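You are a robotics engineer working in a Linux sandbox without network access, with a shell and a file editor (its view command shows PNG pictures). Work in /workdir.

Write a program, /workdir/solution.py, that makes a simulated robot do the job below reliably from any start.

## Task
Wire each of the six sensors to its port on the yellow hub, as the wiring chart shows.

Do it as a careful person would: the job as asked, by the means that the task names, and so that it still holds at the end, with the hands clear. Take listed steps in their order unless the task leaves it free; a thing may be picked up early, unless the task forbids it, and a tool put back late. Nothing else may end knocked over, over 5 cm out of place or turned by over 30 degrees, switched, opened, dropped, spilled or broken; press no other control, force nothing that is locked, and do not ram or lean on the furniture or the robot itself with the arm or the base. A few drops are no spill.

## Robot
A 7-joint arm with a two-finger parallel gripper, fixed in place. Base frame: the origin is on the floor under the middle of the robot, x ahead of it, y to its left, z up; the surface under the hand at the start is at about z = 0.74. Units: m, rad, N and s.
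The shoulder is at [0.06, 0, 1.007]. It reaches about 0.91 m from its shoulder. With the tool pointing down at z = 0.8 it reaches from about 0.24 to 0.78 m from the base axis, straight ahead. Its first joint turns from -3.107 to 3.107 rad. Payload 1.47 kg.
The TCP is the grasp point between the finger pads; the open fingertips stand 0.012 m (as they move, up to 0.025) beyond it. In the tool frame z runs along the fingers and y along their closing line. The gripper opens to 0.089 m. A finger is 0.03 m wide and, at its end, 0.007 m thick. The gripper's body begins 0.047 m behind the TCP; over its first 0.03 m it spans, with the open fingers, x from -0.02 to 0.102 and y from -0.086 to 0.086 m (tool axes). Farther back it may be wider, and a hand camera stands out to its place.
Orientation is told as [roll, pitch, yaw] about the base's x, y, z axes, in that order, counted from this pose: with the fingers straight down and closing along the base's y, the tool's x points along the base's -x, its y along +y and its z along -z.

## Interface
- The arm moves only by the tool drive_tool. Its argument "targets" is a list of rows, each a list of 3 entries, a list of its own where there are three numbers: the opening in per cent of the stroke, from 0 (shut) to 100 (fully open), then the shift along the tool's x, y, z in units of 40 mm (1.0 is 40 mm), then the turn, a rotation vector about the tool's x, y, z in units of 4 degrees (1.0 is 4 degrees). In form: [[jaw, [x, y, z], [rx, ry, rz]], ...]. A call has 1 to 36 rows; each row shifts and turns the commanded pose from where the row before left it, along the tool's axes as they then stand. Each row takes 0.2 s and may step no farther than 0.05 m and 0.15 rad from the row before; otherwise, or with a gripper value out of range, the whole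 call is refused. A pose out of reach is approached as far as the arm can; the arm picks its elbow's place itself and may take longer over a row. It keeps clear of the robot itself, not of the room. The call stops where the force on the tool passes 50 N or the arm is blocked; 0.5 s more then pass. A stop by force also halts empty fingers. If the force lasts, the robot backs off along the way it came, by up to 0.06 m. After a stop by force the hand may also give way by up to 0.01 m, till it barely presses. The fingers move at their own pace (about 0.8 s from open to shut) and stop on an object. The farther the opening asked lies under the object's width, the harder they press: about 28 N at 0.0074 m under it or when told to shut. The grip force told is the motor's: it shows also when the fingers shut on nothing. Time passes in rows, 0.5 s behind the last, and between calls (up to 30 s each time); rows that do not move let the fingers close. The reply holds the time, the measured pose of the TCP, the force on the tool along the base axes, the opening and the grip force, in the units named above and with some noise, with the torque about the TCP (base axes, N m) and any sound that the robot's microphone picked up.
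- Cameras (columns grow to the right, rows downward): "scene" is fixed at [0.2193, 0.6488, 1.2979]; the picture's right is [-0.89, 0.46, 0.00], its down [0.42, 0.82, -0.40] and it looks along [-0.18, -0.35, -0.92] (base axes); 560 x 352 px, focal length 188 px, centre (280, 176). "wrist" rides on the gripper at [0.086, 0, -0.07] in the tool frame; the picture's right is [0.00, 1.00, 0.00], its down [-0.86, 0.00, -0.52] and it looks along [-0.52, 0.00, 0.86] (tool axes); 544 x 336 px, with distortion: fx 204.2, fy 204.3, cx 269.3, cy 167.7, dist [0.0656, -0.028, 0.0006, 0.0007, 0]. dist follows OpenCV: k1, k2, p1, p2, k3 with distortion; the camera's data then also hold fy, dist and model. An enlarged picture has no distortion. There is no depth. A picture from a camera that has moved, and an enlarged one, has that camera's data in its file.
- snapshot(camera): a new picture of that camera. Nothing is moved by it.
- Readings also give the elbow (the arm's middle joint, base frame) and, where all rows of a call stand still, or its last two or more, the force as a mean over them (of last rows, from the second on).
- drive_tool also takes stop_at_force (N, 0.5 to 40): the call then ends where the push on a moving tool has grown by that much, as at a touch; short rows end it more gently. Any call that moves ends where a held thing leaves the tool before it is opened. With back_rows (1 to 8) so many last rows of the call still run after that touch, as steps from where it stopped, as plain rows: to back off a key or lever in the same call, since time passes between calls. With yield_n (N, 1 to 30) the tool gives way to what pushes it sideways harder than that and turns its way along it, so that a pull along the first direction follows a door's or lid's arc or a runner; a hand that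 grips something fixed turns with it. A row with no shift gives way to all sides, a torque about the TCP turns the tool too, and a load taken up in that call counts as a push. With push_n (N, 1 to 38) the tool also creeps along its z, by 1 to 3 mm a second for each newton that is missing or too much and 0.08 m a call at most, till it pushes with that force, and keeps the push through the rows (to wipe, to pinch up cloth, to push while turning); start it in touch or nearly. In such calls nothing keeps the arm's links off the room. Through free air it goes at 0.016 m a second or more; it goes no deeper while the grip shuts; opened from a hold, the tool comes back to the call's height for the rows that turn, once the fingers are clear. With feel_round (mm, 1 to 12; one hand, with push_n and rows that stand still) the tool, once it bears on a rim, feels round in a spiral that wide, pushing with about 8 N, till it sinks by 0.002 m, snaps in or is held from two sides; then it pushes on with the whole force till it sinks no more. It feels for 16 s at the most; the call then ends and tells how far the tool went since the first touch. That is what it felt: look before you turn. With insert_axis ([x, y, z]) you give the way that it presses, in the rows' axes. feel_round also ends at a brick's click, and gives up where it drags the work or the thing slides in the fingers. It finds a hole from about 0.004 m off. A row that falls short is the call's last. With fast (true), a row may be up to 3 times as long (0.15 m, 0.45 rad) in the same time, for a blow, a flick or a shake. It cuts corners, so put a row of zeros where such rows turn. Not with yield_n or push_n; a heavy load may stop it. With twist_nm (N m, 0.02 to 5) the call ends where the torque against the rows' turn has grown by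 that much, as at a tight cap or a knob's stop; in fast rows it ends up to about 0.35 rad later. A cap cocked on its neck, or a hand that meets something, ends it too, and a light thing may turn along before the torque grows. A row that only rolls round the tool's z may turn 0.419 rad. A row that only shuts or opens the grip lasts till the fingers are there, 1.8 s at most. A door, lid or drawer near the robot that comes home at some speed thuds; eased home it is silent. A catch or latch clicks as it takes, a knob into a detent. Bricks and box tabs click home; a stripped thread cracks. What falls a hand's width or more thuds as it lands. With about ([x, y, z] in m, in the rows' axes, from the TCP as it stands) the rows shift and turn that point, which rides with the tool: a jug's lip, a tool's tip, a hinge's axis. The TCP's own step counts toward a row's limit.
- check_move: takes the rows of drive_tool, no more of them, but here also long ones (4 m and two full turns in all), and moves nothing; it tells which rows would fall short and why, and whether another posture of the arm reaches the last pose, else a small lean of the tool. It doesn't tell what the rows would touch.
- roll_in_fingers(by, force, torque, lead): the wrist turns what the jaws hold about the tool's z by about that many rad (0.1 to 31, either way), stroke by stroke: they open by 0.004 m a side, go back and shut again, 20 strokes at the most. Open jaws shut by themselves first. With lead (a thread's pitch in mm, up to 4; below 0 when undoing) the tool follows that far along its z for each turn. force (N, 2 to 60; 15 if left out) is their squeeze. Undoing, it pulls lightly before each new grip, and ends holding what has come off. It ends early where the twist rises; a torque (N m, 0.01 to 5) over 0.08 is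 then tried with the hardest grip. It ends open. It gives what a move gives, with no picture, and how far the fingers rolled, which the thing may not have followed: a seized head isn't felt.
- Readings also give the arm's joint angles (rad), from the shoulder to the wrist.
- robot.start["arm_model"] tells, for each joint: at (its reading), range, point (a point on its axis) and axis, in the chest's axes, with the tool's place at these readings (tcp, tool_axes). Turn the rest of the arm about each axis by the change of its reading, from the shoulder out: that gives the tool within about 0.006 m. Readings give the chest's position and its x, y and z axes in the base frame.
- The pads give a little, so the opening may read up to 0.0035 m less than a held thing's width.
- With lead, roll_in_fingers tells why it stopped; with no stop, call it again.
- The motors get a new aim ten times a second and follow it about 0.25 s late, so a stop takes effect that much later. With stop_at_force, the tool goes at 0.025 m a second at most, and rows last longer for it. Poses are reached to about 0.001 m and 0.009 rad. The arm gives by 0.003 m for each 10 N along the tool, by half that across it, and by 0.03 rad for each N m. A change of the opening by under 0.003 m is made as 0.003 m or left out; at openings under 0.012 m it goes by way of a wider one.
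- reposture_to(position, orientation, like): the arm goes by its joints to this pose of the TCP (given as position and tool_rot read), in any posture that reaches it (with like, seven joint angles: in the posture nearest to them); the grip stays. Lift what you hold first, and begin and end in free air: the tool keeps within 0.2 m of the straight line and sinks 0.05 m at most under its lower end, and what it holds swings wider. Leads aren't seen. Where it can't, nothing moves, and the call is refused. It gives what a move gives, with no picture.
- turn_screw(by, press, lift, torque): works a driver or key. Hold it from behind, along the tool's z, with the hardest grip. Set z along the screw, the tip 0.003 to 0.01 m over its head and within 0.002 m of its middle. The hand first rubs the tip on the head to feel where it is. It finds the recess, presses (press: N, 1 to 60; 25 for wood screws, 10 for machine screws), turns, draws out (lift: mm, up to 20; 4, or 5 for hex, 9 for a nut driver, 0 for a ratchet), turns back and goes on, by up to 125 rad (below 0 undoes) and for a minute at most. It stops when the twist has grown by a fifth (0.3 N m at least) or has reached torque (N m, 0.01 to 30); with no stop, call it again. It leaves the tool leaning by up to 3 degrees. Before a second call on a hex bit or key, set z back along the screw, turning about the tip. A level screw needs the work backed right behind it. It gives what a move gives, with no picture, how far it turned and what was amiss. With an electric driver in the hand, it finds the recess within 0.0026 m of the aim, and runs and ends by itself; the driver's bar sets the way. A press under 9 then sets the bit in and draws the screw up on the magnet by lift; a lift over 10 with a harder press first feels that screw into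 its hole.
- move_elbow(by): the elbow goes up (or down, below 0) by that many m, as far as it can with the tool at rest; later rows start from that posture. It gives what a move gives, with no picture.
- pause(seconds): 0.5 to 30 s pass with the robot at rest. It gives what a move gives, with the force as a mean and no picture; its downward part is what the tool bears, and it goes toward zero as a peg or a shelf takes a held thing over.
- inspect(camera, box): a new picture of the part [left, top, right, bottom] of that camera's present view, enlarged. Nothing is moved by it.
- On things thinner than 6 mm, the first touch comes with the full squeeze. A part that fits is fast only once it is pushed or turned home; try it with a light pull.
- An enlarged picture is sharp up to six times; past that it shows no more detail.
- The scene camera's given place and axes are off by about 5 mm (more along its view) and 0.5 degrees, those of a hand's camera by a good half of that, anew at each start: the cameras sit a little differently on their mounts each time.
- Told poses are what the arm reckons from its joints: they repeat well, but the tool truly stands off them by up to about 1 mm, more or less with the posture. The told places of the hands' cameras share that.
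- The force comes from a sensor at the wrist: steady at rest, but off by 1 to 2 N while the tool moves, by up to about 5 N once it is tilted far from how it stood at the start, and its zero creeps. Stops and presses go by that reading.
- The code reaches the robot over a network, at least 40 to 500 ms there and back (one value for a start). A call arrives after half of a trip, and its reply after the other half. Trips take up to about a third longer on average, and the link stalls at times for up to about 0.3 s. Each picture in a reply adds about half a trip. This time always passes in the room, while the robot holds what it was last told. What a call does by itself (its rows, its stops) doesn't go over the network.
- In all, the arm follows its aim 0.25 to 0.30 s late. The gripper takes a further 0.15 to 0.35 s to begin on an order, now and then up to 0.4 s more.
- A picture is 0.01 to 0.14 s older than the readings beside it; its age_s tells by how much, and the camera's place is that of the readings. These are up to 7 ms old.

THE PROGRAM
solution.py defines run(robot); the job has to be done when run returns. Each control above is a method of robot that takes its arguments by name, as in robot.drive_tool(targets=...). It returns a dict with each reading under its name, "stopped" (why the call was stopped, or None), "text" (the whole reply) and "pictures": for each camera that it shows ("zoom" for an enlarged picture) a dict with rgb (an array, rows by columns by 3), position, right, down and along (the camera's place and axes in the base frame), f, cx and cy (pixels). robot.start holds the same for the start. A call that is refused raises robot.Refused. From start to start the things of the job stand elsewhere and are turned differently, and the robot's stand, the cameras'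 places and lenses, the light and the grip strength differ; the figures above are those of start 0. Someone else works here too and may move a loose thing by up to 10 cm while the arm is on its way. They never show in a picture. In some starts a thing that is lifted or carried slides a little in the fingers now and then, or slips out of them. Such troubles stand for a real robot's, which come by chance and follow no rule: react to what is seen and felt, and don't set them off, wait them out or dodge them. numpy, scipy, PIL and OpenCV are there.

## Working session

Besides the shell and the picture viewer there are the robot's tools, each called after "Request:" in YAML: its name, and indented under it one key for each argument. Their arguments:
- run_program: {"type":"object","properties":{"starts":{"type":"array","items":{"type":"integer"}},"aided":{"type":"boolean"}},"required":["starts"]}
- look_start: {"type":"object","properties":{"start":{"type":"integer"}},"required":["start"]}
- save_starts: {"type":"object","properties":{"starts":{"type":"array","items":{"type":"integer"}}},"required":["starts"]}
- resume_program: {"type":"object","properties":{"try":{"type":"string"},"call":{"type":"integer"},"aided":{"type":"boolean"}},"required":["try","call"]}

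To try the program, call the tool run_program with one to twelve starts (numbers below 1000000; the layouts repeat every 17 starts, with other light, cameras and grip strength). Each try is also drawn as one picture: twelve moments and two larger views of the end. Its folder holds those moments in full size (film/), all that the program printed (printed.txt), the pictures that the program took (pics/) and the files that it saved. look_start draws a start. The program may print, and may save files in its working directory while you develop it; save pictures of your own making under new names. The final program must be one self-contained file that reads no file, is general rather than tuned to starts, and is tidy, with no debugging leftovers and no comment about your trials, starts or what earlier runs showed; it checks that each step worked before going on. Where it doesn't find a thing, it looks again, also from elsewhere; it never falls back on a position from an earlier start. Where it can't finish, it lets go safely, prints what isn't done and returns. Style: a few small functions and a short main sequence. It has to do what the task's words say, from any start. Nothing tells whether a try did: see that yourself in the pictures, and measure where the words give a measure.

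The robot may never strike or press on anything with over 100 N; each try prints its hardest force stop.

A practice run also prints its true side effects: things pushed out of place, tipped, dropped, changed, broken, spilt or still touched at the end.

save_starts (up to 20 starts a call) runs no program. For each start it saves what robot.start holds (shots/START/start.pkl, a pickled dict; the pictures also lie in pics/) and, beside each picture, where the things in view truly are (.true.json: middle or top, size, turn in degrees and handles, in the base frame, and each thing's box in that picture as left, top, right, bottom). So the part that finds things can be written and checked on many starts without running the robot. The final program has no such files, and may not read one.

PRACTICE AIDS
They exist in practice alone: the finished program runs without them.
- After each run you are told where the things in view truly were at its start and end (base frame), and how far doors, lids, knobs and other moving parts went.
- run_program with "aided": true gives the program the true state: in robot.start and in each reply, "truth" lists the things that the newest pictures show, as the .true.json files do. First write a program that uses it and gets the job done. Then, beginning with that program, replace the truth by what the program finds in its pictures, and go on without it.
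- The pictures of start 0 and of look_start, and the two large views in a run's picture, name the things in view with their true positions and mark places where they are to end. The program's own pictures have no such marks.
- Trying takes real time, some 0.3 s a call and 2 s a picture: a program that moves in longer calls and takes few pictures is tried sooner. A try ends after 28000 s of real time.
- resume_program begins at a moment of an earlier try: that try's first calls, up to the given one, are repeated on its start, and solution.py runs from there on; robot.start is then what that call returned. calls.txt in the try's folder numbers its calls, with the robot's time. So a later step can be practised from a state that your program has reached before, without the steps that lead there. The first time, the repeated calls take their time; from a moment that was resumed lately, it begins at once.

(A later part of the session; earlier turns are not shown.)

```bash
cd /workdir && cat src/h_plan.py
```

```text
# ---------------------------------------------------------------- choosing grasps

PLUG_BALLS = np.array([[0, 0, 1, 7], [0, 0, -6, 7], [0, 0, -13, 7], [0, 0, -20, 7], [0, 0, -28, 3], [0, 0, -32.5, 3],
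                       [9, 0, 0, 4.5], [13, 0, 0, 4.5], [17, 0, 0, 4]]) * MM
ROOM = np.vstack([BLOCKS, FITTINGS, TABLE - [0, 0, 4 * MM], FURNITURE])
BOOT_HOLD = PAD_HALF + 8.1 * MM


def plug_balls(plug):
    return np.c_[plug(PLUG_BALLS[:, :3]), PLUG_BALLS[:, 3]]


def box_outline(boxes):
    """Points on the edges and faces of boxes, closer together on small ones."""
    points = []
    for low, high in boxes:
        counts = np.clip(np.ceil((high - low) / (16 * MM)).astype(int) + 1, 2, 4)
        cells = grid(*[np.linspace(0, 1, count) for count in counts])
        points.append(low + cells[((cells == 0) | (cells == 1)).sum(1) >= 2] * (high - low))
    return np.vstack(points)


def room_clearance(places, turns, opening):
    """How far the hand stays from the fixed things at each of some poses."""
    points = (places[:, None] + box_outline(hand_boxes(opening)) @ turns.transpose(0, 2, 1)).astype(np.float32)
    near = [box for box in ROOM if (box[0] < points.max((0, 1)) + 0.01).all() and (box[1] > points.min((0, 1)) - 0.01).all()]
    return box_distance(points, np.array(near, np.float32)).min(1)


def touched(places, turns, boxes, balls):
    """For each pose of the hand and each ball, how much the ball is in the way of some boxes on the hand (0 to 1)."""
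    local = ((balls[None, :, :3] - places[:, None]) @ turns).astype(np.float32)
    return np.clip((balls[:, 3] + 1.5 * MM - box_distance(local, boxes.astype(np.float32))) / (3 * MM), 0, 1)


class Scene:
    """The plugs and leads that a round of views shows."""

    def __init__(self, views, plugs, leads):
        self.views, self.plugs, self.leads = views, plugs, leads

    def without(self, lead, kept=None):
        """The scene as it is once a lead has been taken up, but for one plug that may be kept."""
        plugs = [plug for plug in self.plugs if plug is kept or plug not in lead.plugs]
        return Scene(self.views, plugs, [other for other in self.leads if other is not lead])

    def obstacles(self, near, reach, without=None, skipped=()):
        """Balls for the plugs and cords round a place, with a weight that tells how bad it is to touch each."""
        balls = [np.c_[plug_balls(plug), np.full(len(PLUG_BALLS), 2.0)] for plug in self.plugs if plug is not without]
        for lead in self.leads:
            sure = lead.sure > 0.1
            sure[list(skipped) if lead is without else []] = False
            balls.append(np.c_[lead.cord[sure], np.tile([CORD_RADIUS, 0.35], (sure.sum(), 1))])
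        balls = np.vstack(balls + [np.zeros((0, 5))])
        return balls[norm(balls[:, :3] - near) < reach]


class Grasp:
    """A pose and an opening from which the fingers close on a plug, or on the cord at one of its points."""

    def __init__(self, cost, hand, opening, width, plug=None, index=None):
        self.cost, self.hand, self.opening, self.width, self.plug, self.index = cost, hand, opening, width, plug, index


NO_GRASP = Grasp(np.inf, None, 0, 0)


def best_hand(arm, hands, costs, opening, balls, foreign):
    """The cheapest of some poses of the hand that is in reach and free, with its cost."""
    if not hands:
        return np.inf, None
    places, turns = np.array([hand.p for hand in hands]), np.array([hand.R for hand in hands])
    lean = np.arccos(np.clip(-turns[:, 2, 2], -1, 1))
    costs = np.where(lean < 0.8, costs + 1.2 * lean ** 2, np.inf)
    free = np.isfinite(costs)
    if free.any():
        costs[free] = np.where(room_clearance(places[free], turns[free], opening) > 1.5 * MM, costs[free], np.inf)
    free = np.nonzero(np.isfinite(costs))[0]
    jaws = np.array([[[-PAD_HALF, -opening / 2, -45 * MM], [PAD_HALF, opening / 2, TIP_Z]]])
    costs[free] += touched(places[free], turns[free], hand_boxes(opening), balls) @ balls[:, 4]
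    costs[free] += touched(places[free], turns[free], jaws, foreign) @ foreign[:, 4]
    for k in np.argsort(costs)[:len(free)]:
        if costs[k] < 6 and arm.reaches(hands[k], hands[k].moved(-0.06 * hands[k].R[:, 2])):
            return costs[k], hands[k]
    return np.inf, None


def hand_on(thing, roll, pitch, held_at):
    """The hand turned against a thing from the straight hold, so that the thing's origin is at a place in the tool frame."""
    R = thing.R @ turn(EX * roll) @ DOWN @ turn(EY * pitch)
    return Pose(thing.p - R @ held_at, R)


def lowest_point(hand, opening):
    return hand.p[2] + (finger_boxes(opening) * hand.R[2]).min(1).sum(1).min()


def stood(hand, opening, floor, cord):
    """The hand drawn back along its fingers till these stand neither in the floor nor in a piece of cord."""
    x, y, z = np.abs(hand.local(cord)).T
    under = (x < PAD_HALF + MM) & (np.abs(y - opening / 2 - 3.5 * MM) < 5 * MM)
    back = max((floor - lowest_point(hand, opening)) / max(-hand.R[2, 2], 0.5), (TIP_Z + MM - z[under]).max(initial=0))
    return hand.moved(-back * hand.R[:, 2])


def depth_of(hand, point):
    """How far a point lies behind the fingertips, in mm."""
    return (TIP_Z - hand.local(point)[2]) / MM


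class Site:
    """What lies round a plug: its floor, its own cord by the boot, the obstacles, and those that must not come between the jaws."""

    def __init__(self, scene, lead, plug):
        bottom = plug(PLUG_SKIN)[:, 2].min()
        self.floor = max(bottom, -2 * MM) if bottom < 2 * MM else 0.0
        cord = lead.cord[:11] if plug is lead.plugs[0] else lead.cord[:-12:-1]
        self.cord = np.maximum(cord, [-1, -1, self.floor + CORD_RADIUS])
        self.hook = angle_between(plug.R[:, 0], cord[10] - cord[6])
        self.balls = scene.obstacles(plug.p, 0.17, plug)
        own = cdist(self.balls[:, :3], cord).min(1) < 0.1 * MM
        self.balls[own, 4] = 0.08
        self.foreign = self.balls[~own]


def boot_grasp(arm, site, plug, opening):
    from_above, level = np.arctan2(-plug.R[2, 1], plug.R[2, 2]), np.arcsin(plug.R[2, 0])
    hands, costs, pitches = [], [], np.r_[np.linspace(-0.45, 0.45, 7), level - [0.04, 0.12, 0.2]]
    for lean, pitch, depth in grid([0, -0.15, 0.15, -0.35, 0.35, -0.6, 0.6], pitches[np.abs(pitches) < 0.55], [8, 5.5, 4]):
        roll = wrap(from_above + lean)
        if abs(roll) < 1.95:
            hand = hand_on(plug, roll, pitch, [BOOT_HOLD, 0, TIP_Z - (depth - 12 * np.sin(pitch)) * MM])
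            hands.append(stood(hand, opening, site.floor, site.cord))
            shallow = max(0, 6.5 - depth_of(hands[-1], plug(EX * 12 * MM)))
            costs.append(0.3 + 1.2 * pitch ** 2 + 0.03 * shallow ** 3 + 0.03 * shallow + max(0, abs(roll) - 1.6))
    return Grasp(*best_hand(arm, hands, np.array(costs), opening, site.balls, site.foreign), opening, BOOT_WIDTH, plug)


def body_grasp(arm, site, plug, opening):
    choices = grid([0, -0.25, 0.25], np.linspace(-0.45, 0.45, 7), [0, 8, -8], [12, 6]) if plug.R[2, 2] > 0.4 else np.zeros((0, 4))
    hands = [stood(hand_on(plug, roll, pitch, [x * MM, 0, TIP_Z - depth * MM]), opening, site.floor, site.cord)
             for roll, pitch, x, depth in choices]
    shallow = np.array([12 - depth_of(hand, plug.p) for hand in hands])
    costs = choices[:, :3] ** 2 @ [8, 2, 0.003] + 0.002 * shallow ** 3
    return Grasp(*best_hand(arm, hands, costs, opening, site.balls, site.foreign), opening, BODY_WIDTH, plug)


def side_grasp(arm, site, plug, opening):
    """A grasp across the body of a lying plug, good for laying it elsewhere."""
    hands, costs = [], []
    for side, roll, along, depth in grid([1, -1], [0, -0.3, 0.3], [-24, -18, -10], [7, 4, 11]) if abs(plug.R[2, 2]) < 0.85 else ():
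        spot = Pose(plug(EZ * along * MM), axes_from(EZ, side * plug.R[:, 2]))
        hand = stood(hand_on(spot, roll, 0, EZ * (TIP_Z - depth * MM)), opening, site.floor, site.cord)
        axis = hand.local(plug(np.outer(np.arange(-26, 6), EZ) * MM))
        gripped = ((np.abs(axis[:, 0]) < PAD_HALF) & (axis[:, 2] < TIP_Z - 2.5 * MM)).sum()
        if gripped > 8 and box_distance(hand.local(plug(PLUG_BALLS[6:, :3])), finger_boxes(BODY_WIDTH)).min() > 4.5 * MM:
            hands.append(hand)
            costs.append(0.05 * max(0, 18 - gripped) + 0.3 * (depth_of(hand, spot.p) < 5) + 0.1 * (1 - hand.R[0, 0]))
    return Grasp(*best_hand(arm, hands, np.array(costs), opening, site.balls, site.foreign), opening, BODY_WIDTH, plug)


def plug_grasp(arm, site, plug, to_plug_in):
    """The best grasp on a plug. To be put in, it is taken by its body if it stands, else by its boot."""
    kinds = [(boot_grasp, 22, 0), (boot_grasp, 15, 0.25), (boot_grasp, 32, 0.15), (body_grasp, 28, 0), (body_grasp, 21, 0.3)]
    if not to_plug_in:
        kinds = [(side_grasp, 26, 0), (side_grasp, 20, 0.3)] + kinds
    best = NO_GRASP
    for kind, opening, extra in kinds:
        if best.cost > extra + 0.3:
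            grasp = kind(arm, site, plug, opening * MM)
            grasp.cost = extra + grasp.cost * (1 if to_plug_in or kind is side_grasp else 0.5)
            best = min(best, grasp, key=lambda g: g.cost)
    return best


def cord_grasp(arm, scene, lead, wish):
    """The best pinch on a cord; wish gives a cost for each of its points."""
    best, opening = NO_GRASP, 16 * MM
    wish = wish + 3 * np.clip(0.5 - lead.sure, 0, 1) + 0.3 * np.clip(6 - box_distance(lead.cord, SOLIDS) / MM, 0, 4)
    for k in sorted(range(4, len(lead.cord) - 4, 2), key=lambda k: wish[k]):
        along, place = unit(lead.cord[k + 2] - lead.cord[k - 2]), np.maximum(lead.cord[k], [-1, -1, CORD_RADIUS])
        if wish[k] + 0.2 > best.cost or abs(along[2]) > 0.75 or lead.sure[k] < 0.25:
            continue
        hands, costs = [], []
        for side, roll, pitch, depth in grid([1, -1], [0, -0.3, 0.3], [0, -0.3, 0.3, -0.6, 0.6], [7, 4, 2]):
            spot = Pose(place, axes_from(EZ, side * along))
            hand = hand_on(spot, roll, pitch, [-np.sign(pitch) * 11 * MM * (depth < 5), 0, TIP_Z - depth * MM])
            hands.append(stood(hand, opening, 0, lead.cord[:0]))
            depth = depth_of(hands[-1], place)
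            costs.append(wish[k] + along[2] ** 2 + 0.06 * max(0, 5 - depth) ** 2 if depth > 1 else np.inf)
        balls = scene.obstacles(place, 0.17)
        foreign = scene.obstacles(place, 0.06, lead, range(max(0, k - 5), min(len(lead.cord), k + 6)))
        grasp = Grasp(*best_hand(arm, hands, np.array(costs), opening, balls, foreign), opening, 2 * CORD_RADIUS, index=k)
        best = min(best, grasp, key=lambda g: g.cost)
    return best


# ---------------------------------------------------------------- choosing places

# Points on the top edges of the board's walls, with x pointing away from the wall.
WALLS = ([Pose([20 * MM, y * MM, TOP], np.eye(3)) for y in np.r_[-100:101:20, (SENSORS[:, 1:2] / MM + [-14, 14]).ravel()]]
         + [Pose([-50 * MM, y * MM, TOP], turn(EZ * np.pi)) for y in range(-100, 101, 20)]
         + [Pose([-12 * MM, side * 302 * MM, TOP], turn(EZ * side * np.pi / 2)) for side in (1, -1)])
PIN_BALL, PIN_RADIUS = 32.5 * MM, 2.7 * MM
TETHER = 0.265
DRAWN = 0.36
LANE = -0.165


def cord_root(plug):
    """Where the cord has left a plug's boot and is free to bend."""
    return plug([35 * MM, 0, 0])


def stretch(plug, anchor):
    """How much of the tether it takes to join a plug to an anchor."""
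    way = anchor - cord_root(plug)
    return norm(way) + 8 * MM * angle_between(plug.R[:, 0], way)


def brushed(plugs, balls):
    """How much each ball is in the way of a plug that goes through some poses (0 to 1)."""
    own = np.vstack([plug_balls(plug) for plug in plugs])
    gaps = cdist(balls[:, :3], own[:, :3]) - own[:, 3] - balls[:, 3:4]
    return np.clip((1.5 * MM - gaps.min(1)) / (3 * MM), 0, 1)


def path_cost(hands, plugs, opening, balls):
    """How bad it is to take the hand and the plug in it through some poses."""
    places, turns = np.array([hand.p for hand in hands]), np.array([hand.R for hand in hands])
    if room_clearance(places, turns, opening).min() < MM:
        return np.inf
    balls = balls[norm(balls[:, :3] - places[0]) < 0.2]
    return (touched(places, turns, hand_boxes(opening), balls).max(0) + 2 * brushed(plugs, balls)) @ balls[:, 4]


def held_roll(held):
    """How far a held plug's pin is turned about the boot, away from along the fingers."""
    return np.arctan2(held.R[2, 1], -held.R[2, 2])


def roll_path(held, wall):
    """Poses of the hand and the plug that turn the pin down against a wall."""
    roll = held_roll(held)
    start = max(0.45, np.pi / 2 - abs(roll))

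    def plug_at(rise, slope):
        depth = np.interp(rise, [0.45, 1.0], [11, 4.5]) * MM
        place = [PIN_RADIUS + PIN_BALL * np.cos(rise), 0, PIN_BALL * np.sin(rise) - depth]
        return wall @ Pose(place, axes_from([np.cos(slope), 0, np.sin(slope)], -np.sign(roll) * EY))

    rises, slopes = np.linspace(start, np.pi / 2, 9), np.linspace(start, np.pi / 2 - abs(roll), 9)
    return [plug_at(rise, slope) @ held.inverse() for rise, slope in zip(rises, slopes)], [plug_at(rise, rise) for rise in rises]


def best_wall(arm, balls, held, socket, anchor):
    """The freest piece of wall near a socket at which to turn the held plug; None if its pin points down already."""
    if abs(held_roll(held)) < 0.3:
        return None
    costs = []
    for wall in WALLS:
        hands, plugs = (poses[::2] for poses in roll_path(held, wall))
        above = [[pose.moved(EZ * rise) for pose in (poses[0], poses[-1]) for rise in (0.02, 0.04)] for poses in (hands, plugs)]
        costs.append(6 * norm(wall.p - SOCKETS[socket]) + path_cost(hands + above[0], plugs + above[1], BOOT_WIDTH, balls))
        if anchor is not None:
            costs[-1] += 300 * max(0, max(stretch(plug, anchor) for plug in plugs) - TETHER + 0.02)
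    for k in np.argsort(costs):
        if costs[k] < 15 and arm.reaches(*roll_path(held, WALLS[k])[0][::8]):
            return WALLS[k]
    raise Setback("there is no free wall to turn the plug at")


def plug_over(socket, heading, gap):
    """An upright plug with its pin's tip so far above a socket; at heading 0 its boot points at the robot."""
    return Pose(SOCKETS[socket] - PIN_TIP + gap * EZ, turn(EZ * (np.pi + heading)))


def best_heading(arm, balls, held, socket, partner):
    """The way for a plug's boot to point: to the robot's side, a little to the other end, and clear of the rest."""
    wish = np.sign(SOCKETS[socket, 1] - SOCKETS[partner, 1]) * (0.15 if socket < 6 else 0.45)
    wish *= norm(SOCKETS[socket] - SOCKETS[partner]) > 0.15
    headings, costs = wish + np.arange(-6, 7) * 0.15, []
    for heading in headings:
        plugs = [plug_over(socket, heading, gap) for gap in (HOME, 5 * MM, 25 * MM)]
        hands = [plug @ held.inverse() for plug in plugs]
        costs.append(3 * (heading - wish) ** 2 + path_cost(hands, plugs, 18 * MM, balls) if arm.reaches(hands[0]) else np.inf)
    return headings[np.argmin(costs)]


def crowding(places, balls, reach):
    """How much lies within some reach of each place, seen from above."""
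    return np.clip(1 - cdist(places[:, :2], balls[:, :2]) / reach, 0, 1) @ balls[:, 4]


def landing_spot(balls, stops, partner):
    """A free place on the robot's side for a loose plug, from which its cord just reaches some stops."""
    spots = grid(LANE + np.array([-0.03, -0.015, 0]), np.arange(-0.4, 0.41, 0.02), [0])
    slack = cdist(spots, stops).max(1) - 0.35
    costs = crowding(spots, balls, 0.08) + (slack / 0.03) ** 2 + 5 * norm(spots - SOCKETS[partner]) + 10 * np.abs(spots[:, 0] - LANE + 0.015)
    return spots[costs.argmin()]


def drawn_end(balls, anchor, loose, socket):
    """A free place on the robot's side at which a cord ends that is drawn out straight from its seated plug."""
    ends = anchor * [1, 1, 0] + [[x, side * np.sqrt(DRAWN ** 2 - x ** 2), 0] for x in (-0.16, -0.18, -0.2) for side in (1, -1)]
    costs = sum(crowding(loose + (ends - loose) * share, balls, 0.06) for share in np.linspace(0.3, 1.1, 4))
    costs += 10 * norm(ends - loose) + 2 * norm(ends - socket) + 10 * np.abs(ends[:, 0] + 0.18)
    return ends[(costs + 100 * np.maximum(np.abs(ends[:, 1]) - 0.41, 0)).argmin()]


def laid_flat(held, place, way):
    """The pose of the hand that lays the held plug on the table at a place, as flat as may be, its boot pointing some way."""
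    turns = [axes_from(side * np.cross(way, EZ), way * [1, 1, 0]) @ held.R.T for side in (1, -1)]
    lean, heading = split_tilt(min(turns, key=lambda R: R[2, 2]))
    hand = Pose(np.zeros(3), join_tilt(unit(lean) * min(norm(lean), 0.5), heading))
    lowest = hand(np.vstack([held(PLUG_SKIN), box_outline(finger_boxes(0.025))]))[:, 2].min()
    return hand.moved((place - hand(held.p)) * [1, 1, 0] + EZ * (MM - lowest))


def best_lane(balls, tail, near):
    """Start and end of a free stretch of table on the robot's side along which to lay a cord's tail."""
    lanes = grid(LANE + np.array([-0.02, 0, 0.02]), np.arange(-0.42, 0.43, 0.03), [1, -1])
    starts = lanes * [1, 1, 0]
    ends = starts + np.outer(lanes[:, 2], EY) * 0.9 * tail
    costs = sum(crowding(starts + (ends - starts) * share, balls, 0.08) for share in np.linspace(0, 1, 5))
    costs += 2 * norm(starts - near) + 10 * np.abs(starts[:, 0] - LANE) + 100 * np.maximum(np.abs(ends[:, 1]) - 0.38, 0)
    return starts[costs.argmin()], ends[costs.argmin()]
```

```bash
cd /workdir && cat src/l_job.py
```

```text
# ---------------------------------------------------------------- the steps of the job

TAIL = CORD_LENGTH + 0.035


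def plug_in(bench, scene, lead, grasp, socket, partner):
    """Take a plug and put it into a socket; gives the places where its lead should then lie."""
    arm, balls = bench.arm, scene.without(lead, bench.seated.get(partner)).obstacles(SOCKETS[socket], 1)
    anchor = cord_root(bench.seated[partner]) if partner in bench.seated else None
    held = take(bench, scene, lead, grasp)
    if norm(SOCKETS - grasp.plug(PIN_TIP)).min() < 12 * MM and grasp.plug.R[2, 2] > 0.95:
        arm.shift(0.02 * EZ, step=4 * MM, stop_at_force=30)
    wall = best_wall(arm, balls, held, socket, anchor)
    first = plug_over(socket, 0, 0) @ held.inverse() if wall is None else roll_path(held, wall)[0][0]
    here, over, places = arm.pose, upright(first.p, 0.15, first.R), [SOCKETS[socket], SOCKETS[partner]]
    if anchor is None:
        spot = landing_spot(balls, [first.p, plug_over(socket, 0, HOME).p], partner)
        lift_free(arm, lead.cord[-1 if grasp.plug is lead.plugs[0] else 0], TAIL, over.R)
        bench.rest = arm.within_reach(upright([LANE, spot[1] - 0.2 * np.sign(spot[1])], 0.028, over.R))
        land(arm, spot, TAIL, over)
        places.append(spot)
    else:
        poses = [here.moved(-0.04 * here.R[:, 2]), upright(here.p, 0.15, here.R), over]
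        carry(arm, *tethered(poses, anchor, max(TETHER - 0.015, norm(here.p - anchor) - 0.02)))
    if wall is not None:
        held = roll_upright(arm, measure_held(bench, held), wall)
    heading = best_heading(arm, balls, held, socket, partner)
    above = plug_over(socket, heading, 0.055) @ held.inverse()
    carry(arm, *tethered([arm.pose.moved(EZ * max(0, above.p[2] - arm.pose.p[2])), above], anchor, TETHER))
    push_in(bench, held, socket, heading)
    return np.array(places)


def lay_plug(bench, scene, lead, grasp):
    """Take a loose lead by a plug and lay it flat on the free table."""
    arm, far_end = bench.arm, lead.cord[-1 if grasp.plug is lead.plugs[0] else 0]
    start, finish = best_lane(scene.without(lead).obstacles(np.zeros(3), 1), TAIL, far_end)
    goal = laid_flat(take(bench, scene, lead, grasp), finish, start - finish)
    lift_free(arm, far_end, TAIL, goal.R)
    bench.rest = goal
    land(arm, start, TAIL, goal.moved(0.01 * EZ))
    arm.move(goal, stop_at_force=3)
    let_go(bench)


def straighten(bench, scene, lead, grasp, socket, partner):
    """Pull a half wired lead straight by its loose plug, and lay that flat; gives the places where it should then lie."""
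    arm, anchor = bench.arm, bench.seated[partner].p
    finish = drawn_end(scene.without(lead).obstacles(anchor, 1), anchor, lead.cord[-1], SOCKETS[socket])
    way = unit((finish - anchor) * [1, 1, 0])
    goal = laid_flat(take(bench, scene, lead, grasp), finish, -way)
    here, height = arm.pose, 0.06 if lead.cord[-1, 0] < -0.07 else 0.15
    poses = [here.moved(-0.03 * here.R[:, 2]), upright(here.p, max(height, here.p[2] + 0.03), here.R), upright(finish, height, goal.R)]
    carry(arm, *tethered(poses, anchor, max(DRAWN - 0.08, norm(here.p - anchor) - 0.02)), goal.moved(0.01 * EZ - 0.06 * way))
    bench.rest = None
    arm.move(goal.moved(6 * MM * EZ + 0.025 * way), step=3 * MM, stop_at_force=5)
    PROBE(arm, anchor)
    arm.move(goal.moved(way * ((arm.pose.p - goal.p) @ way - 0.012)), stop_at_force=4)
    let_go(bench)
    return np.array([anchor, SOCKETS[socket], finish])


def lay_out(bench, scene, lead, grasp):
    """Pinch a loose lead's cord and lay it flat on the free table."""
    arm, lengths = bench.arm, np.array([grasp.index, len(lead.cord) - 1 - grasp.index]) * CORD_STEP
    end, tail = lengths.argmax(), lengths.max() + 0.035
    start, finish = best_lane(scene.without(lead).obstacles(np.zeros(3), 1), tail, lead.cord[-end])
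    trailing = np.sign((lead.cord[grasp.index + 4 * end - 2] - lead.cord[grasp.index]) @ grasp.hand.R[:, 0])
    goal = Pose(finish + 0.047 * EZ, axes_from(-EZ, trailing * (start - finish)))
    take(bench, scene, lead, grasp)
    lift_free(arm, lead.cord[-end], tail, goal.R)
    bench.rest = arm.within_reach(goal)
    land(arm, start, tail, goal)
    let_go(bench)


def bring_over(bench, scene, lead, grasp, socket, partner):
    """Pinch the cord of a half wired lead and lay its loose end on the free table; gives the places where it should then lie."""
    arm, anchor = bench.arm, bench.seated[partner].p
    tether, tail = grasp.index * CORD_STEP - 0.015, (len(lead.cord) - grasp.index) * CORD_STEP + 0.03
    finish = drawn_end(scene.without(lead).obstacles(anchor, 1), anchor, lead.cord[-1] * [0, 1, 0], SOCKETS[socket])
    trailing = np.sign((lead.cord[grasp.index + 2] - lead.cord[grasp.index]) @ grasp.hand.R[:, 0])
    spot = np.array([-0.21, anchor[1] + 0.6 * (finish[1] - anchor[1]), 0.047])
    goal = tethered([Pose(spot, axes_from(-EZ, trailing * (spot - anchor)))], anchor, tether)[0]
    take(bench, scene, lead, grasp)
    lift_free(arm, lead.cord[-1], tail, goal.R, anchor, tether)
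    bench.rest = goal
    land(arm, finish, tail, goal, anchor, tether)
    let_go(bench)
    return np.array([anchor, SOCKETS[socket], goal.p, finish])


def pull_aside(bench, scene, lead, grasp):
    """Draw a wired lead's cord off the sockets, to the robot's side."""
    arm = bench.arm
    take(bench, scene, lead, grasp)
    here = arm.pose
    arm.move(*arm.route(upright(here.p, max(here.p[2], 0.125), here.R), upright([-0.09, here.p[1]], 0.11, here.R)), stop_at_force=4)
    let_go(bench)


# ---------------------------------------------------------------- choosing the next step

class Step:
    """An action that begins with a grasp on a lead, and what it costs."""

    def __init__(self, action, lead, grasp, *sockets):
        self.action, self.lead, self.grasp, self.sockets = action, lead, grasp, sockets
        self.cost = grasp.cost


def cheapest(steps):
    return min(steps, key=lambda step: step.cost, default=Step(None, None, NO_GRASP))


def lead_balls(lead):
    return Scene([], lead.plugs, [lead]).obstacles(np.zeros(3), 1)


def cover(scene, lead):
    """How many other leads lie on a lead."""
    own, count = lead_balls(lead), 0
    for other in scene.leads:
        balls = lead_balls(other)
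        i, j = np.nonzero(cdist(own[:, :2], balls[:, :2]) < own[:, 3:4] + balls[:, 3] + MM)
        count += other is not lead and (balls[j, 2] > own[i, 2]).any()
    return count


def on_socket(balls, socket):
    return ((norm(balls[:, :2] - SOCKETS[socket, :2]) < balls[:, 3] + 7.5 * MM) & (balls[:, 2] < TOP + 0.05)).any()


def in_the_way(balls, pair):
    """How much some balls lie on a pair of sockets, or where the lead between them is to run."""
    low, high = np.sort(SOCKETS[list(pair), 1])
    between = (balls[:, 0] < 0.01) & (balls[:, 1] > low - 0.03) & (balls[:, 1] < high + 0.03)
    return 0.3 * between.sum() + 10 * any(on_socket(balls, socket) for socket in pair)


def mistrust(bench, lead, places, action):
    """A cost for each of some places on a lead, by how often an action has begun there, and on that lead at all."""
    tried = np.reshape([place for name, colour, place in bench.tried if (name, colour) == (action.__name__, lead.colour)], (-1, 3))
    return (cdist(np.reshape(places, (-1, 3)), tried) < 0.025).sum(1) + 0.25 * len(tried)


def is_loose(bench, lead):
    return not any(plug in bench.seated.values() for plug in lead.plugs)


def by_plug(bench, scene, lead, plug, action, *sockets):
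    """The step that does an action with the grasp on a plug that suits it."""
    site = Site(scene, lead, plug)
    step = Step(action, lead, plug_grasp(bench.arm, site, plug, action is plug_in), *sockets)
    under_fittings = box_distance(plug_balls(plug)[:, :3], FITTINGS[:2]).min() < 6 * MM
    near_boot = lead.clarity[norm(lead.cord - plug(BOOT_END)) < 0.03].mean()
    step.cost += mistrust(bench, lead, plug.p, action)[0] + 1.5 * under_fittings
    if action is plug_in:
        step.cost += 2 * max(0, 0.5 - near_boot) + max(0, site.hook - 1.5)
    return step


def laying_out(bench, scene, lead):
    """The best step that takes a loose lead to the free table, by a plug or by its cord."""
    steps = [by_plug(bench, scene, lead, plug, lay_plug) for plug in lead.plugs]
    for step in steps:
        step.cost += 2
    if cheapest(steps).cost > 2.8:
        from_end = np.minimum(np.arange(len(lead.cord)), np.arange(len(lead.cord))[::-1])
        wish = 2.8 + 0.03 * np.abs(from_end - 12) + mistrust(bench, lead, lead.cord, lay_out)
        steps.append(Step(lay_out, lead, cord_grasp(bench.arm, scene, lead, wish)))
    return cheapest(steps)


def bringing_over(bench, scene, lead, socket, partner):
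    index = np.arange(len(lead.cord))
    wish = np.where(index < 20, np.inf, 2.5 + 0.002 * (index - 52) ** 2) + mistrust(bench, lead, lead.cord, bring_over)
    return Step(bring_over, lead, cord_grasp(bench.arm, scene, lead, wish), socket, partner)


def clearing(bench, scene, step):
    """The step itself, or one that frees its socket if another lead lies on it."""
    for lead in scene.leads if step.action is plug_in else ():
        if lead is not step.lead and on_socket(lead_balls(lead), step.sockets[0]):
            if is_loose(bench, lead):
                return laying_out(bench, scene, lead)
            wish = 30 * norm(lead.cord - SOCKETS[step.sockets[0]]) + mistrust(bench, lead, lead.cord, pull_aside)
            return Step(pull_aside, lead, cord_grasp(bench.arm, scene, lead, wish))
    return step


def finish_lead(bench, scene, socket, partner):
    """The best step for the loose end of the lead that is in the partner socket."""
    lead = next((lead for lead in scene.leads if bench.seated[partner] in lead.plugs), None)
    if lead is None:
        return cheapest([])
    lead.begin_at(bench.seated[partner])
    steps = []
    if len(lead.plugs) == 2 and lead.plugs[1] not in bench.seated.values() and lead.clarity.mean() > 0.45:
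        steps = [by_plug(bench, scene, lead, lead.plugs[1], action, socket, partner) for action in (plug_in, straighten)]
        steps[1].cost += 1.5
    if cheapest(steps).cost > 2.5:
        steps.append(bringing_over(bench, scene, lead, socket, partner))
    return cheapest(steps)


def begin_lead(bench, scene, pairs):
    """The best step for the loose lead that is best taken next."""
    loose, options = [lead for lead in scene.leads if pairs and is_loose(bench, lead)], []
    for lead in loose:
        others = np.vstack([lead_balls(other) for other in loose if other is not lead] + [np.zeros((0, 5))])
        costs = [in_the_way(others, pair) + 4 * (norm(np.subtract(*SOCKETS[list(pair)])) < 0.15) + 5 * abs(SOCKETS[pair[0], 1])
                 for pair in pairs]
        on_board = min(3.0, 0.2 * (lead.cord[:, 0] < 0.015).sum())
        doubt = 3 * (len(lead.plugs) < 2) + 4 * max(0, 0.5 - lead.clarity.mean())
        options.append((min(costs) + 2 * cover(scene, lead) + doubt - on_board, lead, pairs[np.argmin(costs)]))
    best = cheapest([])
    for cost, lead, (sensor, port) in sorted(options, key=lambda option: option[0]):
        if cost < best.cost - 0.5:
            step = cheapest([by_plug(bench, scene, lead, plug, plug_in, port, sensor) for plug in lead.plugs])
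            if step.cost > 2:
                step = cheapest([step, laying_out(bench, scene, lead)])
            step.cost += cost
            best = cheapest([best, step])
    return best


def choose_step(bench, scene):
    halves = [(a, b) for pair in bench.wiring for a, b in (pair, pair[::-1]) if b in bench.seated and a not in bench.seated]
    step = cheapest([finish_lead(bench, scene, *half) for half in halves])
    if step.cost == np.inf and (not halves or len(scene.views) == 2 * len(STANDPOINTS)):
        step = begin_lead(bench, scene, [pair for pair in bench.wiring if not set(pair) & set(bench.seated)])
    freeing = clearing(bench, scene, step)
    return freeing if freeing.cost < 6 else step


def next_step(bench, scene):
    """Do what brings the job on; gives the places to look at afterwards, or None for the whole bench."""
    step = choose_step(bench, scene)
    if step.cost == np.inf:
        raise Setback("nothing is seen that can be taken")
    grasp = step.grasp
    bench.tried.append((step.action.__name__, step.lead.colour, step.lead.cord[grasp.index] if grasp.plug is None else grasp.plug.p))
    places = step.action(bench, scene, step.lead, grasp, *step.sockets)
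    if step.action is plug_in:
        bench.tried.pop()
    return places if sum(socket in bench.seated for socket in step.sockets) == 1 else None


def wire_up(bench, views):
    """Step by step, till a look at the whole bench shows all plugs home."""
    for _ in range(60):
        scene = bench.scene_in(views)
        if len(bench.seated) == len(SOCKETS):
            return
        try:
            interest = next_step(bench, scene)
        except Setback as setback:
            print("Looking again:", setback)
            put_down(bench)
            interest = None
        views = bench.look_round(interest)
```

```bash
cd /workdir && cat src/k_act.py src/j_bench.py
```

```text
# ---------------------------------------------------------------- taking hold

def close_looks(bench, hover, target):
    """Two views of a target, the second from the pose above the grasp."""
    arm, views = bench.arm, []
    asides = [hover.moved(side * 0.05 * hover.R[:, 1] + 0.02 * EZ) for side in (1, -1)]
    asides = [pose for pose in asides if arm.reaches(pose)]
    for pose in sorted(asides, key=lambda pose: -pose.p[0])[:1] + [hover]:
        if not arm.travel(pose, 0 if views else CLEAR):
            raise Setback("the hand was stopped on its way")
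        views.append(bench.eyes.look_at(target, 3))
    return views


def cord_shift(bench, views, lead, index):
    """How far a piece of cord lies from where it was traced."""
    piece = lead.cord[max(0, index - 3):index + 4]
    frame = axes_from(piece[-1] - piece[0], EZ)
    shifts = grid(np.arange(-6, 6.1, 0.5), np.arange(-6, 6.1, 0.5), [0]) * MM @ frame.T
    field = CordField(views, stack([solid_depth(view, ()) for view in views]), bench.white, lead.colour)
    merit = field((shifts[:, None] + piece).reshape(-1, 3)).reshape(len(shifts), -1).mean(1)
    if merit.max() < 0.1:
        raise Setback("the cord is not where it was")
    good = merit > merit.max() - 0.1
    return shifts[good][norm(shifts[good]).argmin()]


def go_down(arm, hand, to_table):
    """Go along the fingers to a pose, and on from there till they touch if it is one on the table."""
    idle = arm.force[2]
    if not arm.move(hand.moved(-0.05 * hand.R[:, 2]), hand, stop_at_force=6) and hand.local(arm.pose.p)[2] < -5 * MM:
        raise Setback("the fingers met something")
    for _ in range(5):
        if arm.force[2] - idle > 2.5 or arm.pose.p[2] < hand.p[2] + (-3.5 if to_table else 0.7) * MM:
            break
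        arm.shift(hand.R[:, 2] * MM)


def take(bench, scene, lead, grasp):
    """Look closely, go down and close on a plug or a cord; gives its pose in the hand."""
    arm, hand = bench.arm, grasp.hand
    arm.jaw = grasp.opening
    target = lead.cord[grasp.index] if grasp.plug is None else grasp.plug([0, 0, -0.008])
    views = close_looks(bench, hand.moved(-0.06 * hand.R[:, 2]), target)
    if grasp.plug is None:
        shift = cord_shift(bench, views, lead, grasp.index)
        thing, hand = Pose(target + shift, hand.R), hand.moved(shift)
    else:
        thing = refine_plug(grasp.plug, views, [p for p in scene.plugs if p is not grasp.plug])[0]
        if orange_share(thing, views) < 0.55 or norm(thing.p - grasp.plug.p) > 6 * MM:
            raise Setback("the plug is not where it was")
        yaw = turn_vector(thing.R @ grasp.plug.R.T) @ hand.R[:, 2]
        hand = hand.turned(hand.R[:, 2] * yaw, grasp.plug.p).moved(thing.p - grasp.plug.p)
    go_down(arm, hand.moved(EZ * max(0, 0.4 * MM - lowest_point(hand, grasp.opening))), lowest_point(grasp.hand, grasp.opening) < 3 * MM)
    arm.grip(0)
    bench.rest = arm.pose
    if abs(arm.opening - grasp.width) > 2.5 * MM:
        raise Setback("the fingers did not close on the thing")
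    return arm.pose.inverse() @ thing


def let_go(bench):
    arm, bench.rest = bench.arm, None
    arm.grip(arm.opening + 10 * MM)
    arm.shift(-0.06 * arm.pose.R[:, 2])


# ---------------------------------------------------------------- carrying

def carry(arm, *goals):
    """Move what is held through some poses, stopping if its cord pulls."""
    width = arm.opening
    done = arm.move(*arm.route(*goals), stop_at_force=7)
    if arm.opening < 0.6 * width:
        raise Setback("the thing slipped out")
    if not done:
        raise Setback("the cord caught")


def tethered(poses, anchor, tether):
    """Poses drawn in to where a cord from an anchor, if there is one, lets the hand go."""
    if anchor is None:
        return poses
    return [pose.moved(unit(anchor - pose.p) * max(0, norm(anchor - pose.p) - tether)) for pose in poses]


def lift_free(arm, end, tail, R, anchor=None, tether=0.0):
    """Lift what is held till the tail of its cord, which ends at a place, hangs free."""
    here = arm.pose
    poses = [upright(here.p, min(0.15, tail + 0.05), here.R), upright([min(end[0], 0.1), end[1]], tail + 0.11, R)]
    carry(arm, here.moved(-0.04 * here.R[:, 2]), *map(arm.within_reach, tethered(poses, anchor, tether)))


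def land(arm, spot, tail, goal, anchor=None, tether=0.0):
    """Set the end of the hanging tail down at a spot, and pay the cord out on the way to a goal."""
    middle = upright(spot + 0.6 * (goal.p - spot), max(0.6 * tail, goal.p[2]), goal.R)
    poses = tethered([upright(spot, tail + 0.11, goal.R), upright(spot, 0.78 * tail, goal.R), middle, goal], anchor, tether)
    carry(arm, *map(arm.within_reach, poses))


def put_down(bench):
    """After a setback: set down what is held at its place of rest, and take the hand clear."""
    arm, rest = bench.arm, bench.rest
    if rest is not None and arm.opening > 1.5 * MM:
        if norm(arm.pose.p - rest.p) > 5 * MM:
            height = min(0.12, max(arm.pose.p[2], rest.p[2] + 0.04) + 0.5 * norm((arm.pose.p - rest.p)[:2]))
            arm.travel(rest.moved(EZ * 0.045), height, stop_at_force=10)
            arm.shift(-0.043 * EZ, stop_at_force=3)
        let_go(bench)
    elif arm.pose.p[2] < CLEAR - 0.05:
        arm.grip(max(arm.jaw, 12 * MM))
        arm.shift(-0.05 * arm.pose.R[:, 2])
    bench.rest = None


# ---------------------------------------------------------------- putting a plug in

def roll_upright(arm, held, wall):
    """Roll the held plug in the fingers till its pin points down; gives its new pose in the hand."""
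    hands, plugs = roll_path(held, wall)
    away = wall.R[:, 0]
    carry(arm, hands[0].moved(6 * MM * away + 0.04 * EZ), hands[0].moved(6 * MM * away))
    turned = arm.move(*hands, stop_at_force=14)
    held = arm.pose.inverse() @ plugs[-1]
    arm.shift(5 * MM * away + 0.01 * EZ)
    if not turned:
        raise Setback("the plug did not turn")
    return held


def measure_held(bench, held):
    """The pose of the held plug in the hand, from a close view."""
    hand = bench.arm.pose
    plug, found = fit_held(hand @ held, bench.eyes.look_at((hand @ held)([0, 0, -0.015]), 4))
    if found < 0.42 or bench.arm.opening < BOOT_WIDTH - 1.5 * MM:
        raise Setback("the plug is not well in the hand")
    return hand.inverse() @ plug


def line_up(bench, held, socket, heading):
    """Bring the held plug's pin just over a socket; gives the plug's pose in the hand."""
    for gap in (15 * MM, 4 * MM, 4 * MM, 4 * MM):
        if angle_between(held.R[:, 2], -EZ) > 0.65:
            raise Setback("the plug has turned in the fingers")
        carry(bench.arm, plug_over(socket, heading, gap) @ held.inverse())
        before, held = held, measure_held(bench, held)
        if norm(before(PIN_TIP) - held(PIN_TIP)) < MM and gap < 5 * MM:
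            break
    return held


def press(arm, ready):
    """Press straight down from a pose, harder and harder, and ease off again; True if it clicked."""
    arm.move(ready)
    idle, clicked, sent = arm.force[2], False, 0.0
    while not clicked and arm.force[2] - idle < 24 and sent < 0.04 and ready.p[2] - arm.pose.p[2] < 0.015:
        arm.move(ready.moved(EZ * (arm.pose.p[2] - ready.p[2] - 5 * MM)), step=2.5 * MM)
        clicked, sent = "snap" in arm.reply["text"], sent + 5 * MM
    arm.shift(EZ * max(0, arm.force[2] - idle) * 0.5 * MM)
    return clicked


def push_in(bench, held, socket, heading):
    """Push the held plug into a socket till it clicks."""
    arm = bench.arm
    for _ in range(3):
        held = line_up(bench, held, socket, heading)
        ready = plug_over(socket, heading, 3 * MM) @ held.inverse()
        if press(arm, ready):
            bench.seated[socket] = plug_over(socket, heading, HOME)
            return let_go(bench)
        carry(arm, ready.moved(0.01 * EZ))
    raise Setback("the plug did not click in")


# ---------------------------------------------------------------- looking at the bench

CLEAR = 0.17
# Places for the camera, each with the x at which it looks and the pitch of the hand.
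STANDPOINTS = np.array([(0, y, 0.03, 0.45) for y in (-0.33, -0.11, 0.11, 0.33)]
                       + [(0.18, y, 0.16, 0.45) for y in (-0.37, -0.19, 0, 0.19, 0.37)]
                       + [(-0.06, y, -0.135, 0.1) for y in (-0.24, 0, 0.24)]
                       + [(-0.15, y, -0.145, 0.25) for y in (-0.36, -0.12, 0.12, 0.36)])


class Bench:
    """The arm and its camera at the board, and what is known of the job."""

    def __init__(self, robot):
        self.robot, self.arm = robot, Arm(robot)
        self.eyes = Eyes(robot, self.arm)
        self.white, self.wiring = None, []
        self.seated, self.tried = {}, []
        self.rest = None

    def stand_at(self, eye, spin=0.0, pitch=0.45, roll=0.0):
        """Bring the camera to a place, or as near to it as the arm reaches."""
        outward = unit((eye - self.arm.frame.inverse().p) * [1, 1, 0])
        for shift, more_spin, more_pitch in grid(sorted(np.arange(-0.25, 0.15, 0.025), key=abs), [0, 0.5, -0.5], [0, 0.2, -0.2]):
            R = turn(EZ * (np.pi + spin + more_spin)) @ DOWN @ turn(EY * (pitch + more_pitch)) @ turn(EX * roll)
            pose = Pose(eye + shift * outward - R @ self.eyes.seat.p, R)
            if self.arm.reaches(pose):
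                self.arm.travel(pose, CLEAR)
                return self.arm.raise_elbow()

    def look_round(self, interest=None):
        """Views from all standpoints, or from those that show some places of interest."""
        left = [stand for stand in STANDPOINTS if interest is None
                or ((np.abs(interest[:, 0] - stand[2]) < 0.14) & (np.abs(interest[:, 1] - stand[1]) < 0.28)).any()]
        self.arm.jaw, views = FULL_OPENING, []
        while left:
            x, y, aim, pitch = left.pop(norm(np.array(left)[:, :2] - self.arm.pose.p[:2]).argmin())
            self.stand_at(np.array([x, y, 0.29]), pitch=pitch)
            views += [self.eyes.look_at([aim, np.clip(y + side, -0.32, 0.32), 0], 1.7) for side in (-0.13, 0.13)]
        return views

    def settle_in(self):
        """Find the board and how the camera sits on the hand; gives the views taken for that."""
        self.arm.frame = find_board(View(self.robot.start["pictures"]["scene"]))[0]
        self.arm.jaw = FULL_OPENING
        self.stand_at(np.array([0.1, 0, 0.38]), pitch=0.3)
        self.arm.frame = find_board(self.eyes.look_at([0.05, 0, 0], 1.05).placed(ORIGIN, ORIGIN))[0]
        views = []
        for side in (-1, 1):
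            self.stand_at(np.array([0.06, 0.1 * side, 0.28]), 1.3 * side, -0.1, -0.25 * side)
            views += [self.eyes.look_at([0.03, side * y, 0.03], 2.2) for y in (0.07, -0.06)]
        views += self.look_round(HOLES)
        self.arm.frame, self.eyes.mount = calibrate(views, self.arm.frame)
        self.white = label_white(views)
        return views

    def learn_wiring(self, board_views):
        for eye, spin in (([0.02, 0, 0.42], 3.0), ([-0.03, 0.05, 0.46], -2.9), ([0, -0.05, 0.38], 2.8)):
            self.stand_at(np.array(eye), spin, -0.8)
            try:
                self.wiring = read_chart(self.eyes.look_at(CHART([0, -0.14, 0]), 1.1), board_views)
                return
            except Setback as setback:
                print("Looking again:", setback)
        raise Setback("the chart could not be read")

    def check_seated(self, views):
        """Note how the seated plugs are turned now, and forget those that are no longer home."""
        for socket, plug in list(self.seated.items()):
            seen, others = views_of(views, plug.p), [other for other in self.seated.values() if other is not plug]
            if len(seen) >= 2:
                eyes, rays = outline_rays(seen, plug.p, 110, others)
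                turned = [plug_over(socket, heading, HOME) for heading in np.arange(-np.pi, np.pi, 0.07)]
                plug = self.seated[socket] = max(turned, key=lambda t: np.exp(-(silhouette(t, eyes, rays)[0] / MM) ** 2).sum())
                if orange_share(plug, seen) < 0.4 or refine_plug(plug, seen, others)[0].p[2] > plug.p[2] + 2.5 * MM:
                    del self.seated[socket]

    def scene_in(self, views):
        """What some views show; a plug that is home in the wrong socket counts as loose."""
        self.check_seated(views)
        known = list(self.seated.values())
        plugs = known + find_plugs(views, known)
        scene = Scene(views, plugs, find_leads(views, self.white, plugs))
        for view in views:
            view.cache.clear()
        for lead in scene.leads:
            pair = tuple(sorted((socket for socket, plug in self.seated.items() if plug in lead.plugs), reverse=True))
            if len(pair) == 2 and pair not in self.wiring and lead.clarity.mean() > 0.6:
                del self.seated[pair[0]]
        return scene
```

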